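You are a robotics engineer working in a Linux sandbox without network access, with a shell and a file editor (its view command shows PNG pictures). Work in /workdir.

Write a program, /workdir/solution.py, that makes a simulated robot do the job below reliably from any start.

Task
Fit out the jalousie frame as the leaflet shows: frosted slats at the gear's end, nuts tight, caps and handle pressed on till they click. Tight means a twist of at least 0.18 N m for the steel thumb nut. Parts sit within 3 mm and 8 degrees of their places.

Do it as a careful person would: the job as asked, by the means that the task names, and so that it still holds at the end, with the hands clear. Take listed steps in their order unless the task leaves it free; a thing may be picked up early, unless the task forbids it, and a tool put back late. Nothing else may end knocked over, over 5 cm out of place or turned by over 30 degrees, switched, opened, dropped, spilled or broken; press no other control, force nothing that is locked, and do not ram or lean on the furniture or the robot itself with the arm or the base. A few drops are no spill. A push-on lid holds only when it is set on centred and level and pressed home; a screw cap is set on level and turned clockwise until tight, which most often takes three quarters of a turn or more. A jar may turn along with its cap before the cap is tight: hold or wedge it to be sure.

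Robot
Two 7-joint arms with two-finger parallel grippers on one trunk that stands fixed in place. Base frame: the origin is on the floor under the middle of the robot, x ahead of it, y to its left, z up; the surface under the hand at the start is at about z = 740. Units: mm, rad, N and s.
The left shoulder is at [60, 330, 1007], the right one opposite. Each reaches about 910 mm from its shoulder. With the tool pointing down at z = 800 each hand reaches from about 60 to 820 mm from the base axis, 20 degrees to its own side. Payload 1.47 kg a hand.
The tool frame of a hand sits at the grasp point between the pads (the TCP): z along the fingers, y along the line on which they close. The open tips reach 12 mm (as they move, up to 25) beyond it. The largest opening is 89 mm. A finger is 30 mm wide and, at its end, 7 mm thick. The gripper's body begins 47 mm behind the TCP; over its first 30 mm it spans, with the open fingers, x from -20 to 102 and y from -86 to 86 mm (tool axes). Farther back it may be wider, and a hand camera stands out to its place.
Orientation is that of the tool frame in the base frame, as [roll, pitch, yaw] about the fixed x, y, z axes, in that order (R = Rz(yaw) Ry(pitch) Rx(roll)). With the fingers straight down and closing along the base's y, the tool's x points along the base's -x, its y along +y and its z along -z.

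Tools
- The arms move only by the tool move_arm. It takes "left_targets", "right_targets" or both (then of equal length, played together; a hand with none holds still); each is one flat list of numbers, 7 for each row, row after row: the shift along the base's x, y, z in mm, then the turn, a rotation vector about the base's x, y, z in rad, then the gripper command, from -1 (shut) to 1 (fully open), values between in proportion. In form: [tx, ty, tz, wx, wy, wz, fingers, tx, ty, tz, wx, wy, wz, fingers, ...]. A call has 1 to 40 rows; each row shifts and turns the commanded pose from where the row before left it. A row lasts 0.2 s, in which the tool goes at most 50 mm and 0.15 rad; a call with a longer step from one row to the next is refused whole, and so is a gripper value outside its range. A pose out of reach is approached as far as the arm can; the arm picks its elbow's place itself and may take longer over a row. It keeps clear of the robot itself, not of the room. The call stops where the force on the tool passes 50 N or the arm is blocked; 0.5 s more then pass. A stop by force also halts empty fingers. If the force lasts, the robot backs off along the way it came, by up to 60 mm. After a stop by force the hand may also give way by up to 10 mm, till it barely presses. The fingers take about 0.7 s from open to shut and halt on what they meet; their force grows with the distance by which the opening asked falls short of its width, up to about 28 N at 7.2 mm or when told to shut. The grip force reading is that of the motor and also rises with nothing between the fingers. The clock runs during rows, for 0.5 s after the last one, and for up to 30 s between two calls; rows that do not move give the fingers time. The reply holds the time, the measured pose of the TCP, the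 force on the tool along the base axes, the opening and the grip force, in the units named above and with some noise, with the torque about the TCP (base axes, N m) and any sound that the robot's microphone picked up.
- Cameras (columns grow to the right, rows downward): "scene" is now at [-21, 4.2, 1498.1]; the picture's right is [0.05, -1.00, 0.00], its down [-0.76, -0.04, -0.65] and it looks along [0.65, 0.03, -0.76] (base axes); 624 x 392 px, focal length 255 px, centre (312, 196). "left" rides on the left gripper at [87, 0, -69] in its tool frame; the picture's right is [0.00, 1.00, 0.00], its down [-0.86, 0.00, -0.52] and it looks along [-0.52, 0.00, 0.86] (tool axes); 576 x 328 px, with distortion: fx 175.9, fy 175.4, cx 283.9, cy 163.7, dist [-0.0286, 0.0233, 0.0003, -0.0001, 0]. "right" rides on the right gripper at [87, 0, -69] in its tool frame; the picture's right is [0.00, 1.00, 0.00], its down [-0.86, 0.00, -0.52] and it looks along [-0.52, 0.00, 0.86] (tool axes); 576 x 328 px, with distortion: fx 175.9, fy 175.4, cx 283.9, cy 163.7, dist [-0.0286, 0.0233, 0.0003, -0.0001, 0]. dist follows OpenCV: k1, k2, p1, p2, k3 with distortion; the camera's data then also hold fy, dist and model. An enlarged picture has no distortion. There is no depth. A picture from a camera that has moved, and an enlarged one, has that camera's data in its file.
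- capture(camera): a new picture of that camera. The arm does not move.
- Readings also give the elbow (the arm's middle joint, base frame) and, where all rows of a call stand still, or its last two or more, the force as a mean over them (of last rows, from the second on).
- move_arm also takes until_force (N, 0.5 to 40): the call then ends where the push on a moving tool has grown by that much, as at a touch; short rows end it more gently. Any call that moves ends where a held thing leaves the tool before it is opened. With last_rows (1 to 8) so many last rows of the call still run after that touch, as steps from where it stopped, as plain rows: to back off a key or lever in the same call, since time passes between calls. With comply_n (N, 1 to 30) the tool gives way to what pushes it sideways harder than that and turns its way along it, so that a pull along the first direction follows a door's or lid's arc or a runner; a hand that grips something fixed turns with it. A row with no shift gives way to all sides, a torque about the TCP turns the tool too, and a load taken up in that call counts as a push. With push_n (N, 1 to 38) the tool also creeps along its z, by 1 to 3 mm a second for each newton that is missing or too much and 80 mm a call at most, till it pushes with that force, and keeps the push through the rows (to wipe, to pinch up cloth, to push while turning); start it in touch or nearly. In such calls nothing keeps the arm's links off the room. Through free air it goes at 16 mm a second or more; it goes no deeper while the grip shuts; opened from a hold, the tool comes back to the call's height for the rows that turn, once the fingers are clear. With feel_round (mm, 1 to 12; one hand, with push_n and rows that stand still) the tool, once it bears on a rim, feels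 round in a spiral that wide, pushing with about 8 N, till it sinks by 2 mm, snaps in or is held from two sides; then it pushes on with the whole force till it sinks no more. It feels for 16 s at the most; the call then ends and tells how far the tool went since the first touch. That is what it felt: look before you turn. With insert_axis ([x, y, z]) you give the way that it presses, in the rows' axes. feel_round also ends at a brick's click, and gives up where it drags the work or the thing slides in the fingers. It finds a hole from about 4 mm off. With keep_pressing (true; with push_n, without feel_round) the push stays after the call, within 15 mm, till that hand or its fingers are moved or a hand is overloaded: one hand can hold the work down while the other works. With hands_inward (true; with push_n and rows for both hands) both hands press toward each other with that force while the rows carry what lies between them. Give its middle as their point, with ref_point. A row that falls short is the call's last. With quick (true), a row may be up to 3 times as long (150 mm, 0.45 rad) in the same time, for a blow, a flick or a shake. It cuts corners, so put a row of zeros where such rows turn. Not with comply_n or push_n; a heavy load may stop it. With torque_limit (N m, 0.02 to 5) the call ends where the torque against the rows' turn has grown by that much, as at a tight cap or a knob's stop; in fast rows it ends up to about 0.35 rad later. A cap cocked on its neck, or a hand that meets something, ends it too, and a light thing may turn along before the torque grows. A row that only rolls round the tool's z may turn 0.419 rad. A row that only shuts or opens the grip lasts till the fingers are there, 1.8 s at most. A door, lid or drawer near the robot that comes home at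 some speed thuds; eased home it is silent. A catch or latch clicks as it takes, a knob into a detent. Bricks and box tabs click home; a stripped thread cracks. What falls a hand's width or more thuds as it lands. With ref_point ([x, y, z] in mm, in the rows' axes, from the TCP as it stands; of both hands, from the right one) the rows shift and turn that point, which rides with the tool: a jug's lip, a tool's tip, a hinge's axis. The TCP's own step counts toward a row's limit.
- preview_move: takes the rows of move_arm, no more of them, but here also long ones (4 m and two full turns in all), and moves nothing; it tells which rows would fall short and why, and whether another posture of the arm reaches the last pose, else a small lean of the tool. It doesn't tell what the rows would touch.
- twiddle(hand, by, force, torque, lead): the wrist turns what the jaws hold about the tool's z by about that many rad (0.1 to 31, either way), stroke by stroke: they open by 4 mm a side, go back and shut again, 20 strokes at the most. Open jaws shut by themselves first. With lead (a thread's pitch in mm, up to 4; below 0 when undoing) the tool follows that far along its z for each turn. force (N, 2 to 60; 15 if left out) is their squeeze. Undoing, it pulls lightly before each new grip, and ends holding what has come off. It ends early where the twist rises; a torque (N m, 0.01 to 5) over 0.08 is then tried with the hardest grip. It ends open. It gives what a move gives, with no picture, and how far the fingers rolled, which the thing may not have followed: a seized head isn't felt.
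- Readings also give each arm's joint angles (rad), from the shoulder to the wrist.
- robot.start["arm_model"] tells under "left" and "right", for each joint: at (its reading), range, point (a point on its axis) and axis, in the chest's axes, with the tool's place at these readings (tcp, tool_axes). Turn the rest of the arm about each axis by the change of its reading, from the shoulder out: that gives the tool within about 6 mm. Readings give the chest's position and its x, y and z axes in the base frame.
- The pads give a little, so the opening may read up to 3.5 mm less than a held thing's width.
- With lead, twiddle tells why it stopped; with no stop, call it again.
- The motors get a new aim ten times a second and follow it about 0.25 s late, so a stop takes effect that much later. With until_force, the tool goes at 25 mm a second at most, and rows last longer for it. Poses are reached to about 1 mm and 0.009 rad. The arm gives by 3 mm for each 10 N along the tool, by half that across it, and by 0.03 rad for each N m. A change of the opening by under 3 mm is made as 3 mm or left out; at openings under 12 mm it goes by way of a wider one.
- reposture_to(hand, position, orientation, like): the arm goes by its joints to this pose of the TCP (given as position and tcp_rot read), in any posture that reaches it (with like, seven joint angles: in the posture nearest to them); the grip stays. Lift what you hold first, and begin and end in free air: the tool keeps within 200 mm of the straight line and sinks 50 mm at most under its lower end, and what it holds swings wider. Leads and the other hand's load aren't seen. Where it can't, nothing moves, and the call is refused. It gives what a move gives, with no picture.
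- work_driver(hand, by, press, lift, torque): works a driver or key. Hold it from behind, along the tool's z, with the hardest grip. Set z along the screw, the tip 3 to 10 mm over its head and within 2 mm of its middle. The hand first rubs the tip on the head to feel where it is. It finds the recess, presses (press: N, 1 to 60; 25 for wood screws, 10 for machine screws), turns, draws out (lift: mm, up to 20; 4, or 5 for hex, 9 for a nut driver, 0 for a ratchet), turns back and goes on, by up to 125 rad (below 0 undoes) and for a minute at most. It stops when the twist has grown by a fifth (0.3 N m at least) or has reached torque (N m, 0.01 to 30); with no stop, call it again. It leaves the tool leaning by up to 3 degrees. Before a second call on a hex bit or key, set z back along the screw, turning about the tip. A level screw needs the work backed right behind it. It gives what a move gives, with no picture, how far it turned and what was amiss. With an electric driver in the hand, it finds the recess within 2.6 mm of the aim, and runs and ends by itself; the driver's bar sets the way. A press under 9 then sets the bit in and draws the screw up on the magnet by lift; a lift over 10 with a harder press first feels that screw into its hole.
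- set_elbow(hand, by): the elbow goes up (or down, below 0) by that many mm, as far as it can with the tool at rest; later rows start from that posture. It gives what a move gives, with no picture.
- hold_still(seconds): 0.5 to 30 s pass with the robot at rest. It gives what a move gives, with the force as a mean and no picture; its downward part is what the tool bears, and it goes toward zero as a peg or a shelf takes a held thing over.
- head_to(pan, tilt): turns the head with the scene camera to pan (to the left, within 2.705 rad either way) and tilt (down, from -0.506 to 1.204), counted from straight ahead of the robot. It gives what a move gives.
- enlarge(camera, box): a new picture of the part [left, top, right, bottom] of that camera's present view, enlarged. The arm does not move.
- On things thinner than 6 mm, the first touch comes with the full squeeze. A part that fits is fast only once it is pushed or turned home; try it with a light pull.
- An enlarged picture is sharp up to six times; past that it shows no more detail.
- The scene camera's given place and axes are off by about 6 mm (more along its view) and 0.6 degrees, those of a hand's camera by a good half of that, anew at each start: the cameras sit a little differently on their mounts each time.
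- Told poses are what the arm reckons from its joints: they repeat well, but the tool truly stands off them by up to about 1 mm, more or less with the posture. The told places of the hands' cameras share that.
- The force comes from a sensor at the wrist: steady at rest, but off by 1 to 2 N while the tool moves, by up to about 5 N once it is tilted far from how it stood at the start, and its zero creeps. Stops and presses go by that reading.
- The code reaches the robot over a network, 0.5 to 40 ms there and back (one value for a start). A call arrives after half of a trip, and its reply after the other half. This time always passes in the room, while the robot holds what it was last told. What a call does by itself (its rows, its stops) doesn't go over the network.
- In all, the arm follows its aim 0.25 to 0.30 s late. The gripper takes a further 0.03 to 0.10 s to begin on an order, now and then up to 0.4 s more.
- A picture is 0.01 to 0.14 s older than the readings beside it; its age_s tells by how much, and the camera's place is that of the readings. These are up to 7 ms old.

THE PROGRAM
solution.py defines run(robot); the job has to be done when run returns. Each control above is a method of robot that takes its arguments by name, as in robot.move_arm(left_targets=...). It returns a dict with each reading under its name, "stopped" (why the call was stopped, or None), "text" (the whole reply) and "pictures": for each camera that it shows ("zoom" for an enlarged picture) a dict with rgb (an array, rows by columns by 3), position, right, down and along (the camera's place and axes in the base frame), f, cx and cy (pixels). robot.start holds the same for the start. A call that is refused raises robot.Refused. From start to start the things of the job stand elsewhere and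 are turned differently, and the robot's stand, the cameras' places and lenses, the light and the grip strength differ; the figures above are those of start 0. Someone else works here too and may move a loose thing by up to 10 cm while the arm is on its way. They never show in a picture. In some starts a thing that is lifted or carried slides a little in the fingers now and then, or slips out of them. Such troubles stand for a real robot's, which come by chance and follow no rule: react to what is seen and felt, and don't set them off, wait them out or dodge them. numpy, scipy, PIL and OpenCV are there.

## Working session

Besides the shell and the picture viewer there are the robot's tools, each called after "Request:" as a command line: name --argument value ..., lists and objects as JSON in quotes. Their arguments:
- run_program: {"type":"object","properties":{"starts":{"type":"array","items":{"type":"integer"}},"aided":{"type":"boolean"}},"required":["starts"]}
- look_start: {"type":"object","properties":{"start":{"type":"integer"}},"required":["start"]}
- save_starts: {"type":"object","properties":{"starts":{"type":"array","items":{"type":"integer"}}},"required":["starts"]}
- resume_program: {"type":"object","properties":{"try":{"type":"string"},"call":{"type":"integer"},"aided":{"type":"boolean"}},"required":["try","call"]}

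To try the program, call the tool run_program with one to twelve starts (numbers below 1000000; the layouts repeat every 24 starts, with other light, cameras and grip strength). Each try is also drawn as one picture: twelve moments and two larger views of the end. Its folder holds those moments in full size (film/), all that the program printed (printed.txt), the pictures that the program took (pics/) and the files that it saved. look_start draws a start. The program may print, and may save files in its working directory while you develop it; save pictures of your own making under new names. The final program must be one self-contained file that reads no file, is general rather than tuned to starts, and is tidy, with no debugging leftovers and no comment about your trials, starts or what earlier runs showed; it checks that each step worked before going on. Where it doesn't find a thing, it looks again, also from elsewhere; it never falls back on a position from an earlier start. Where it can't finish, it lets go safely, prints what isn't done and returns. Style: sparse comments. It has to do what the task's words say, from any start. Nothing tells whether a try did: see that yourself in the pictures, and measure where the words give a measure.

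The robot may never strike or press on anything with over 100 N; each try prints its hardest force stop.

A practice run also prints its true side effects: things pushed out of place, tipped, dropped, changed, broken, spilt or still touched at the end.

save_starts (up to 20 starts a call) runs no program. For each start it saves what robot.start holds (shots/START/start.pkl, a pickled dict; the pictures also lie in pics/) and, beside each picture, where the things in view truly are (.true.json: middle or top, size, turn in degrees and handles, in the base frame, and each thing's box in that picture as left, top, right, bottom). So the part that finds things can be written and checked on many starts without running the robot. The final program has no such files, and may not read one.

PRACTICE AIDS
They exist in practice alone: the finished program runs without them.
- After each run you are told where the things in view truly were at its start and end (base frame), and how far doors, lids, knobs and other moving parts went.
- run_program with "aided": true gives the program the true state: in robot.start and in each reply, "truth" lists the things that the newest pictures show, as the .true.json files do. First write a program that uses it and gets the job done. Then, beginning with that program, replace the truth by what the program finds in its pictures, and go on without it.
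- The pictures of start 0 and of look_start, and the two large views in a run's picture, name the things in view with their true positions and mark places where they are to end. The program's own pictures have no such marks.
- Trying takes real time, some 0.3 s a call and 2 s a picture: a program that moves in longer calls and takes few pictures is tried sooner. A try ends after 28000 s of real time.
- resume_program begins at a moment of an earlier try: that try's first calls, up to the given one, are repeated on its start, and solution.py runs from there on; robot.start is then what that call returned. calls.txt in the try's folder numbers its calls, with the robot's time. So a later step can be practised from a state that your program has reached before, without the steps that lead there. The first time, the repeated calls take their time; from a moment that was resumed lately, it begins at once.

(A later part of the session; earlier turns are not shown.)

Request:
run_program --starts '[48,49]'

```text
start 48: the program ran to its end; ended at 1371 s after 629 calls; force stops 0; side effects: none; picture: runs/020_start48/film.png
truly, at the start (base frame, mm): frosted glass slat middle [623.0, 419.0, 789.0], turned -92.0 degrees; frosted glass slat middle [723.0, 416.0, 789.0], turned -92.0 degrees; green glass slat middle [573.0, 420.0, 789.0], turned -92.0 degrees; green glass slat middle [673.0, 418.0, 789.0], turned -92.0 degrees; link bar middle [625.0, -187.0, 760.0], turned -86.0 degrees; link bar middle [629.0, -239.0, 760.0], turned -86.0 degrees; worm spindle middle [726.0, -412.0, 768.0], turned -57.0 degrees; gear housing middle [794.0, -238.0, 758.0], turned -139.0 degrees; keeper cap middle [555.0, -296.0, 758.0], turned -86.0 degrees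; keeper cap middle [513.0, -299.0, 758.0], turned -86.0 degrees; keeper cap middle [651.0, -465.0, 749.0], turned 167.0 degrees; keeper cap middle [487.0, -453.0, 749.0], turned -136.0 degrees; steel thumb nut middle [598.0, -293.0, 765.0], turned -86.0 degrees; steel thumb nut middle [695.0, -326.0, 760.0], turned -20.0 degrees; tee handle middle [894.0, -311.0, 750.0], turned 169.0 degrees; slat holder middle [648.0, 418.0, 761.0], turned -92.0 degrees
truly, at the end (base frame, mm): frosted glass slat middle [565.0, 74.0, 791.0], turned 90.0 degrees; frosted glass slat middle [625.0, 58.0, 815.0], turned 90.0 degrees; green glass slat middle [573.0, 420.0, 789.0], turned -92.0 degrees; green glass slat middle [673.0, 418.0, 789.0], turned -92.0 degrees; link bar middle [625.0, -187.0, 760.0], turned -86.0 degrees; link bar middle [629.0, -239.0, 760.0], turned -86.0 degrees; worm spindle middle [726.0, -412.0, 768.0], turned -57.0 degrees; gear housing middle [794.0, -238.0, 758.0], turned -139.0 degrees; keeper cap middle [555.0, -296.0, 758.0], turned -86.0 degrees; keeper cap middle [513.0, -299.0, 758.0], turned -86.0 degrees; keeper cap middle [651.0, -465.0, 749.0], turned 167.0 degrees; keeper cap middle [487.0, -453.0, 749.0], turned -136.0 degrees; steel thumb nut middle [598.0, -293.0, 765.0], turned -86.0 degrees; steel thumb nut middle [695.0, -326.0, 760.0], turned -20.0 degrees; tee handle middle [894.0, -311.0, 750.0], turned 169.0 degrees
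Trying again: the slat does not go in.
Trying again: the slat is not where it was.
Stopped: the slat is nowhere to be seen. Not done: slat, slat, slat, bar, bar, cap, cap, cap, cap, spindle, housing, nut, nut, handle.

start 49: the program ran to its end; ended at 1564 s after 821 calls; force stops 0; side effects: none; picture: runs/020_start49/film.png
truly, at the start (base frame, mm): frosted glass slat middle [584.0, 323.0, 789.0], turned -87.0 degrees; frosted glass slat middle [684.0, 328.0, 789.0], turned -87.0 degrees; green glass slat middle [534.0, 321.0, 789.0], turned -87.0 degrees; green glass slat middle [634.0, 326.0, 789.0], turned -87.0 degrees; link bar middle [735.0, -267.0, 760.0], turned -90.0 degrees; link bar middle [735.0, -319.0, 760.0], turned -90.0 degrees; worm spindle middle [575.0, -490.0, 768.0], turned 41.0 degrees; gear housing middle [458.0, -485.0, 753.0], turned -148.0 degrees; keeper cap middle [657.0, -370.0, 758.0], turned -90.0 degrees; keeper cap middle [561.0, -372.0, 749.0], turned 104.0 degrees; keeper cap middle [754.0, -507.0, 749.0], turned 90.0 degrees; keeper cap middle [541.0, -431.0, 749.0], turned -36.0 degrees; steel thumb nut middle [700.0, -370.0, 765.0], turned -90.0 degrees; steel thumb nut middle [693.0, -517.0, 751.0], turned -172.0 degrees; tee handle middle [799.0, -391.0, 759.0], turned -103.0 degrees
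truly, at the end (base frame, mm): frosted glass slat middle [615.0, 25.0, 791.0], turned -90.0 degrees; frosted glass slat middle [675.0, 25.0, 791.0], turned -90.0 degrees; green glass slat middle [795.0, 25.0, 791.0], turned -90.0 degrees; green glass slat middle [736.0, 26.0, 791.0], turned 90.0 degrees; link bar middle [706.0, -120.0, 784.0], turned -90.0 degrees; link bar middle [706.0, 170.0, 784.0], turned -90.0 degrees; worm spindle middle [621.0, -175.0, 776.0], turned 26.0 degrees; gear housing middle [620.0, -175.0, 773.0], turned -90.0 degrees; keeper cap middle [615.0, 170.0, 798.0], turned -17.0 degrees; keeper cap middle [795.0, -120.0, 798.0], turned -166.0 degrees; keeper cap middle [795.0, 170.0, 798.0], turned 121.0 degrees; keeper cap middle [615.0, -120.0, 798.0], turned 83.0 degrees; steel thumb nut middle [660.0, -175.0, 781.0], turned -70.0 degrees; steel thumb nut middle [580.0, -175.0, 781.0], turned -152.0 degrees; tee handle middle [621.0, -175.0, 806.0], turned 90.0 degrees
The jalousie is fitted out.
```

```bash
cd /workdir; grep -v identify runs/020_start48/log.txt | cut -c1-260 | head -120
```

```text
[   8.0   4 cpu   1]     < REFUSED reposture_to was refused: it found no way there; nothing moved
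[  36.6  20 cpu   2] calibrate left 0.6890466017684993 [654.69  74.93 739.92] [ 0.26  3.82 -0.2  -0.   -0.   -0.01] [159. 144. 124.]
[  66.1  36 cpu   2] calibrate right 0.6807146566149588 [655.28  75.53 740.13] [-1.56 -2.28  2.78  0.    0.   -0.  ] [153.5 136.  117.5]
[  70.3  50 cpu   9] fixture board 0.81 [ 631.01 -263.19  739.88] 4.384107523816321
[  70.3  50 cpu  24] fixture rack 0.79 [648.54 418.14 739.97] -1.4896358923355686
[  70.3  52 cpu  73] survey 
      slat 0.75 [573.36 419.48 789.47] t0  
      slat 0.78 [623.45 418.82 789.47] t0 F 
      slat 0.76 [673.44 417.43 789.47] t0  
      slat 0.80 [723.45 416.52 789.47] t0 F 
      bar 0.66 [ 629.17 -237.89  760.38] t0  
      bar 0.69 [ 625.27 -186.2   760.38] t0  
      nut 0.63 [ 598.27 -291.18  764.58] t0  
      cap 0.65 [ 487.45 -450.26  749.  ] t0  
      cap 0.64 [ 650.53 -462.62  749.  ] t0  
      cap 0.63 [ 554.1  -293.77  757.58] t180  
      cap 0.63 [ 512.47 -296.88  757.58] t180  
      spindle 0.81 [ 725.73 -409.71  768.  ] t0  
      handle 0.52 [ 894.71 -310.2   749.68] t112  
      nut 0.60 [ 694.41 -324.19  759.73] t76 
[ 128.4  59 cpu  75] examine handle 0.58 [ 895.16 -310.14  749.68] [0.45 0.06 0.  ] 112.0
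[ 152.6  70 cpu  90] examine housing 0.31 [ 794.89 -236.78  754.99] [-4.44  3.82  1.49] 5.6
[ 176.7  81 cpu 102] examine housing 0.17 [619.79 189.89 825.63] [-1.1  -3.71 -0.  ] 0.0
[ 193.1  90 cpu 110] examine housing 0.15 [767.1  150.38 783.41] [-0.73 -0.18  0.6 ] 7.4
[ 214.0 101 cpu 118] examine housing 0.25 [823.68 -59.15 752.14] [  0.27 -16.67  -1.36] 5.2
[ 231.7 111 cpu 126] examine housing 0.11 [500.2   14.36 770.63] [  1.04   4.66 -12.15] 0.0
[ 256.1 125 cpu 135] examine housing 0.24 [ 793.1  -236.82  753.5 ] [18.09 10.87 -8.59] 0.0
[ 273.5 136 cpu 141] examine housing 0.07 [378.97 772.59 753.5 ] [-26.34  -0.09   0.  ] 0.0
[ 302.6 152 cpu 149] examine housing 0.19 [923.36 767.6  753.5 ] [-18.76 -25.22  -0.01] 0.0
[ 318.7 163 cpu 153] examine housing 0.03 [303.76 793.5  753.53] [0.06 0.21 0.  ] 7.0
[ 327.4 168 cpu 156] ===== left slat -90 0
[ 338.2 175 cpu 160] examine slat 0.79 [622.32 418.63 789.47] [-1.14 -0.18  0.  ] 0.0
[ 338.2 175 cpu 162] plan slat left final cost 1.7 leans 0/0 w 5 slack 18/11 [0.   0.   4.71] [ 0.  0. 20.] [564.69  75.16 815.94] [ 0.  0. -1.]
[ 348.6 178 cpu 162] hover 0.87 [-0.29  0.01  0.  ] [-0.01 -0.   -0.01]
[ 357.2 182 cpu 162] grip 5.3 5 [0.07 0.05 0.21] [-0.3 -0.4  0.7]
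[ 367.8 189 cpu 163] held 0.84 [-0.41  0.    0.28] 0.0 4.8
[ 376.8 191 cpu 163] down 0 [-0.21 -0.11  0.  ] [0.55 0.19 0.53] [-0.3  0.1 -1.4] 4.8
[ 381.4 196 cpu 163] check 0.85 [-0.04 -0.04  0.53] [-0.03 -0.34 -0.12]
[ 381.4 196 cpu 163] ===== left slat -30 0
[ 389.3 203 cpu 167] examine slat 0.83 [722.19 415.89 789.47] [-1.26 -0.64  0.  ] 0.0
[ 389.3 203 cpu 167] plan slat left final cost 1.7 leans 0/0 w 5 slack 18/11 [0.   0.   4.71] [ 0.  0. 20.] [624.69  75.   815.94] [ 0.  0. -1.]
[ 398.4 208 cpu 167] hover 0.89 [-0.26  0.01  0.  ] [-0.01 -0.    0.02]
[ 406.4 212 cpu 167] grip 4.8 5 [ 0.37 -0.19  0.01] [ 0.3 -0.1  0.3]
[ 416.0 219 cpu 167] held 0.81 [-0.64  0.01 -0.87] -2.3 4.8
[ 421.4 221 cpu 167] down 0 [-0.65 -0.14  0.  ] [ 0.66  0.92 34.31] [-0.1  0.9 -2.1] 4.8
[ 425.9 222 cpu 167] down 1 [-0.65 -0.14  0.  ] [ 0.36 -0.13  4.5 ] [-0.6  0.9 -1. ] 4.8
[ 443.1 223 cpu 168] down 2 [-0.65 -0.14  0.  ] [-0.07  1.38  4.14] [ 7.2 -0.1  6.3] 5.3
[ 444.8 224 cpu 168] down 3 [-0.65 -0.14  0.  ] [-0.    1.38  4.14] [ 0.8 -0.8 -1.5] 5.3
[ 461.9 225 cpu 168] down 4 [-0.65 -0.14  0.  ] [ 0.63 -0.6   3.93] [-3.3  1.8  5.8] 5.6
[ 467.6 229 cpu 168] held 0.82 [-0.28  0.02 -0.51] -2.0 4.8
[ 472.7 231 cpu 168] down 0 [-0.42 -0.03  0.  ] [-0.75  0.34 33.44] [ 3.3 -0.5 -2.4] 5.3
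[ 477.1 232 cpu 168] down 1 [-0.42 -0.03  0.  ] [-0.19 -0.1   3.72] [ 3.   0.  -1.6] 5.3
[ 494.3 233 cpu 168] down 2 [-0.42 -0.03  0.  ] [ 0.12 -0.42  2.87] [-7.9  1.1  7.9] 5.6
[ 499.8 238 cpu 168] check 0.86 [-0.17  0.06  4.23] [ 0.01  0.06 -0.09]
[ 507.7 245 cpu 172] examine slat 0.79 [623.86  78.89 798.57] [-0.53  4.34  4.47] 0.8
[ 517.1 251 cpu 176] examine slat 0.82 [624.    79.84 799.01] [0.14 0.95 0.44] 1.7
[ 517.1 251 cpu 176] plan slat left final cost 1.7 leans 2/0 w 5 slack 18/11 [0.   0.   4.71] [ 0.  0. 20.] [624.69  75.   815.94] [ 0.  0. -1.]
[ 526.5 256 cpu 176] hover 0.83 [ 0.73  0.   -0.  ] [0.   0.01 0.01]
[ 534.5 260 cpu 176] grip 5.3 5 [ 0.    0.11 -0.81] [0.1 0.  0.1]
[ 540.9 267 cpu 176] held 0.82 [-0.56  0.01 -1.06] -2.5 4.8
[ 544.5 269 cpu 176] down 0 [-0.51 -0.12  0.  ] [-0.01 -0.31 54.66] [-0.4  0.3 -0.9] 4.8
[ 548.6 270 cpu 176] down 1 [-0.51 -0.12  0.  ] [ 1.3   0.53 26.06] [-0.9  1.2  0. ] 4.8
[ 565.9 271 cpu 176] down 2 [-0.51 -0.12  0.  ] [-0.68  3.96 24.93] [11.7  0.9  3.5] 5.3
[ 567.2 272 cpu 176] down 3 [-0.51 -0.12  0.  ] [-0.46  4.78 24.83] [ 0.4  0.  -1.7] 4.8
[ 584.4 273 cpu 176] down 4 [-0.51 -0.12  0.  ] [ 0.89  4.7  24.43] [-0.1  2.1  5.6] 5.3
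[ 589.3 277 cpu 177] held 0.79 [-0.39 -2.94  1.1 ] 14.6 4.8
[ 592.8 279 cpu 177] down 0 [-0.62 -0.21  0.  ] [-1.24 -2.33 50.88] [-0.3  0.3 -0.8] 5.3
[ 596.7 280 cpu 177] down 1 [-0.62 -0.21  0.  ] [-0.69  0.26 25.28] [ 1.8  0.7 -1.1] 4.8
[ 602.9 281 cpu 177]     < move_arm {'push_n': 8, 'feel_round': 3} | the left tool went since the first touch: [1.7, -0.3, 0.0] / stopped in row 2 (left hand): it sank and bears again, or is held from two sides; the commanded pose is now the measured one
[ 602.9 281 cpu 177] down 2 [-0.62 -0.21  0.  ] [ 1.06 -0.69 25.11] [-1.3  1.   1.3] 5.3
[ 604.4 282 cpu 177] down 3 [-0.62 -0.21  0.  ] [ 1.36 -0.79 25.11] [-1.2  0.8  1.2] 5.3
[ 621.5 283 cpu 177] down 4 [-0.62 -0.21  0.  ] [-0.41  1.45 22.97] [4.6 1.7 3.4] 5.3
[ 626.4 287 cpu 177] held 0.54 [ 0.07 -2.51  4.14] 12.4 4.8
[ 629.6 289 cpu 177] down 0 [-0.52 -0.04  0.  ] [-3.56 -2.3  56.52] [ 0.8  0.1 -0.8] 4.8
[ 631.2 290 cpu 177] down 1 [-0.52 -0.04  0.  ] [-3.34 -2.23 55.68] [0.6 0.3 0.6] 5.3
[ 641.6 291 cpu 177]     < move_arm {'push_n': 8, 'feel_round': 3} | the left tool went since the first touch: [-1.8, -2.4, -57.4] / stopped in row 2 (left hand): it sank and bears again, or is held from two sides; the commanded pose is now the measured one
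[ 641.6 291 cpu 177] down 2 [-0.52 -0.04  0.  ] [-4.81 -2.03 -0.55] [-1.2 -0.2  0.6] 5.3
[ 646.3 296 cpu 177] check 0.23 [-0.01  0.03 -0.58] [ 0.08 -0.49 -0.2 ]
[ 655.6 304 cpu 181] examine slat 0.68 [618.99  76.18 795.1 ] [-0.37  3.24  4.42] 8.1
[ 664.5 310 cpu 184] examine slat 0.68 [618.9   77.9  795.52] [-0.09  1.72  0.42] 7.4
[ 664.5 310 cpu 184] plan slat left final cost 1.8 leans 12/5 w 5 slack 18/11 [-0.    0.    4.71] [ 0.  0. 20.] [624.69  74.59 815.92] [ 0.    0.09 -1.  ]
[ 674.2 315 cpu 184] hover 0.8 [ 0.92 -0.16 -0.01] [-0.01  0.01 -0.07]
[ 683.2 319 cpu 184] grip 4.8 5 [ 0.51  0.01 -0.95] [-0.7  0.5  0.5]
[ 691.2 326 cpu 184] held 0.81 [-0.7   0.01 -1.35] -2.6 4.8
[ 695.0 328 cpu 184] down 0 [-0.47 -0.11  0.  ] [ 0.67 -0.89 52.49] [-0.7  0.1 -0.7] 4.8
[ 698.8 329 cpu 184] down 1 [-0.47 -0.11  0.  ] [-0.13  0.86 28.59] [-0.3  1.  -0.5] 4.8
[ 716.0 330 cpu 185] down 2 [-0.47 -0.11  0.  ] [ 1.19  3.11 27.18] [-4.7  3.2  6.5] 5.3
[ 717.3 331 cpu 185] down 3 [-0.47 -0.11  0.  ] [ 1.24  3.08 27.19] [-1.1  1.8  1.2] 4.8
[ 734.3 332 cpu 185] down 4 [-0.47 -0.11  0.  ] [-0.58  1.51 27.38] [ 5.1 -3.3  6.8] 5.3
[ 738.8 336 cpu 185] held 0.51 [-0.36 -2.96 -2.99] 10.3 5.3
[ 742.1 338 cpu 185] down 0 [-0.68 -0.13  0.  ] [-1.6   3.71 48.92] [ 3.7  0.2 -2.5] 5.3
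[ 744.6 339 cpu 185] down 1 [-0.68 -0.13  0.  ] [-0.76  3.79 38.01] [ 0.5  0.2 -2. ] 5.3
[ 751.0 340 cpu 185]     < move_arm {'push_n': 8, 'feel_round': 3} | the left tool went since the first touch: [0.6, -1.3, -10.6] / stopped in row 2 (left hand): it sank and bears again, or is held from two sides; the commanded pose is now the measured one
[ 751.0 340 cpu 185] down 2 [-0.68 -0.13  0.  ] [ 0.3   0.55 23.62] [0.  0.3 0.1] 5.3
[ 752.3 341 cpu 185] down 3 [-0.68 -0.13  0.  ] [ 0.65  0.75 23.62] [ 0.   0.1 -1.5] 5.3
[ 767.9 342 cpu 185]     < move_arm {'push_n': 8, 'feel_round': 3} | the left tool went since the first touch: [-0.4, 0.7, -0.3] / stopped in row 2 (left hand): it sank and bears again, or is held from two sides; the commanded pose is now the measured one
[ 767.9 342 cpu 185] down 4 [-0.68 -0.13  0.  ] [ 0.79  1.83 23.31] [-1.   0.2  0. ] 5.3
[ 772.6 346 cpu 185] held 0.81 [0.02 0.19 2.35] 8.8 4.8
[ 776.2 348 cpu 185] down 0 [-0.55 -0.14  0.  ] [ 1.   -1.2  53.53] [-0.6  0.2 -0.8] 4.8
[ 779.0 349 cpu 185] down 1 [-0.55 -0.14  0.  ] [ 1.3  -1.1  39.97] [-1.4  0.6  1.3] 4.8
[ 783.7 350 cpu 185]     < move_arm {'push_n': 8, 'feel_round': 3} | the left tool went since the first touch: [-1.0, 2.2, -13.9] / stopped in row 2 (left hand): it sank and bears again, or is held from two sides; the commanded pose is now the measured one
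[ 783.7 350 cpu 185] down 2 [-0.55 -0.14  0.  ] [-0.04 -1.45 25.7 ] [-0.6  1.1  0.2] 4.8
[ 785.0 351 cpu 185] down 3 [-0.55 -0.14  0.  ] [ 0.76 -1.35 25.8 ] [-0.7  0.4 -1.5] 4.8
[ 796.3 352 cpu 185]     < move_arm {'push_n': 8, 'feel_round': 3} | the left tool went since the first touch: [-0.3, 2.6, -0.9] / stopped in row 2 (left hand): it sank and bears again, or is held from two sides; the commanded pose is now the measured one
[ 796.3 352 cpu 185] down 4 [-0.55 -0.14  0.  ] [ 0.68  1.02 24.89] [-1.   0.6  0.9] 5.3
Trying again: the slat does not go in.
[ 804.6 359 cpu 185] check 0.59 [-0.01  0.1  10.95] [ 0.02 -0.08 -0.14]
[ 812.6 366 cpu 189] examine slat 0.41 [627.33  61.71 778.09] [  3.59  -9.97 -92.17] 2.4
Trying again: the slat is not where it was.
[ 819.8 382 cpu 209] survey 
      bar 0.66 [ 629.17 -237.89  760.38] t0  
      bar 0.69 [ 625.27 -186.2   760.38] t0  
      nut 0.63 [ 598.27 -291.18  764.58] t0  
      cap 0.65 [ 487.45 -450.26  749.  ] t0  
      cap 0.64 [ 650.53 -462.62  749.  ] t0  
      cap 0.63 [ 554.1  -293.77  757.58] t180  
      cap 0.63 [ 512.47 -296.88  757.58] t180  
      spindle 0.81 [ 725.73 -409.71  768.  ] t0  
      handle 0.58 [ 895.16 -310.14  749.68] t112  
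      nut 0.60 [ 694.41 -324.19  759.73] t76  
```

View /workdir/runs/020_start48/film.png

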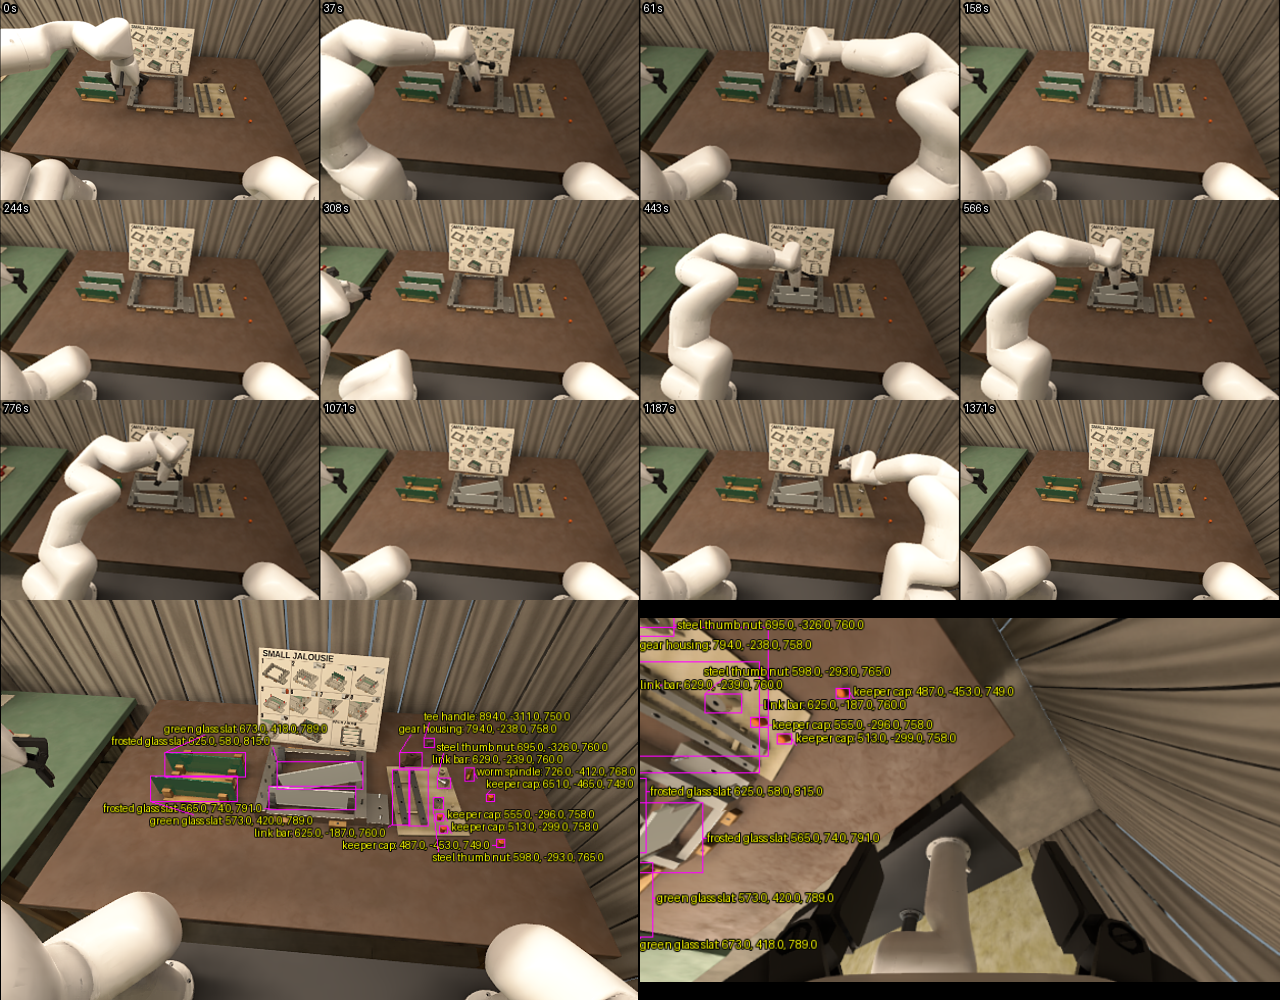

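```bash
cd /workdir; ls runs/020_start48/pics/*.png | wc -l; ls runs/020_start48/pics/*.png | sed -n '48,75p' | xargs -n1 basename | tr '\n' ' '; sed -n '186,240p' runs/020_start48/calls.txt | cut -c1-130 | grep -n enlarge
```

```text
195
145_zoom.png 148_zoom.png 153_zoom.png 156_zoom.png 160_zoom.png 166_zoom.png 171_zoom.png 174_zoom.png 178_zoom.png 183_zoom.png 186_zoom.png 190_zoom.png 196_zoom.png 200_zoom.png 203_zoom.png 207_zoom.png 219_zoom.png 226_zoom.png 231_zoom.png 234_zoom.png 239_zoom.png 251_zoom.png 263_zoom.png 273_zoom.png 277_zoom.png 280_zoom.png 283_zoom.png 286_zoom.png 4:189 367.8 s enlarge
11:196 381.4 s enlarge
15:200 386.6 s enlarge
18:203 389.3 s enlarge
23:208 398.4 s enlarge
34:219 416.0 s enlarge
44:229 467.6 s enlarge
53:238 499.8 s enlarge
```

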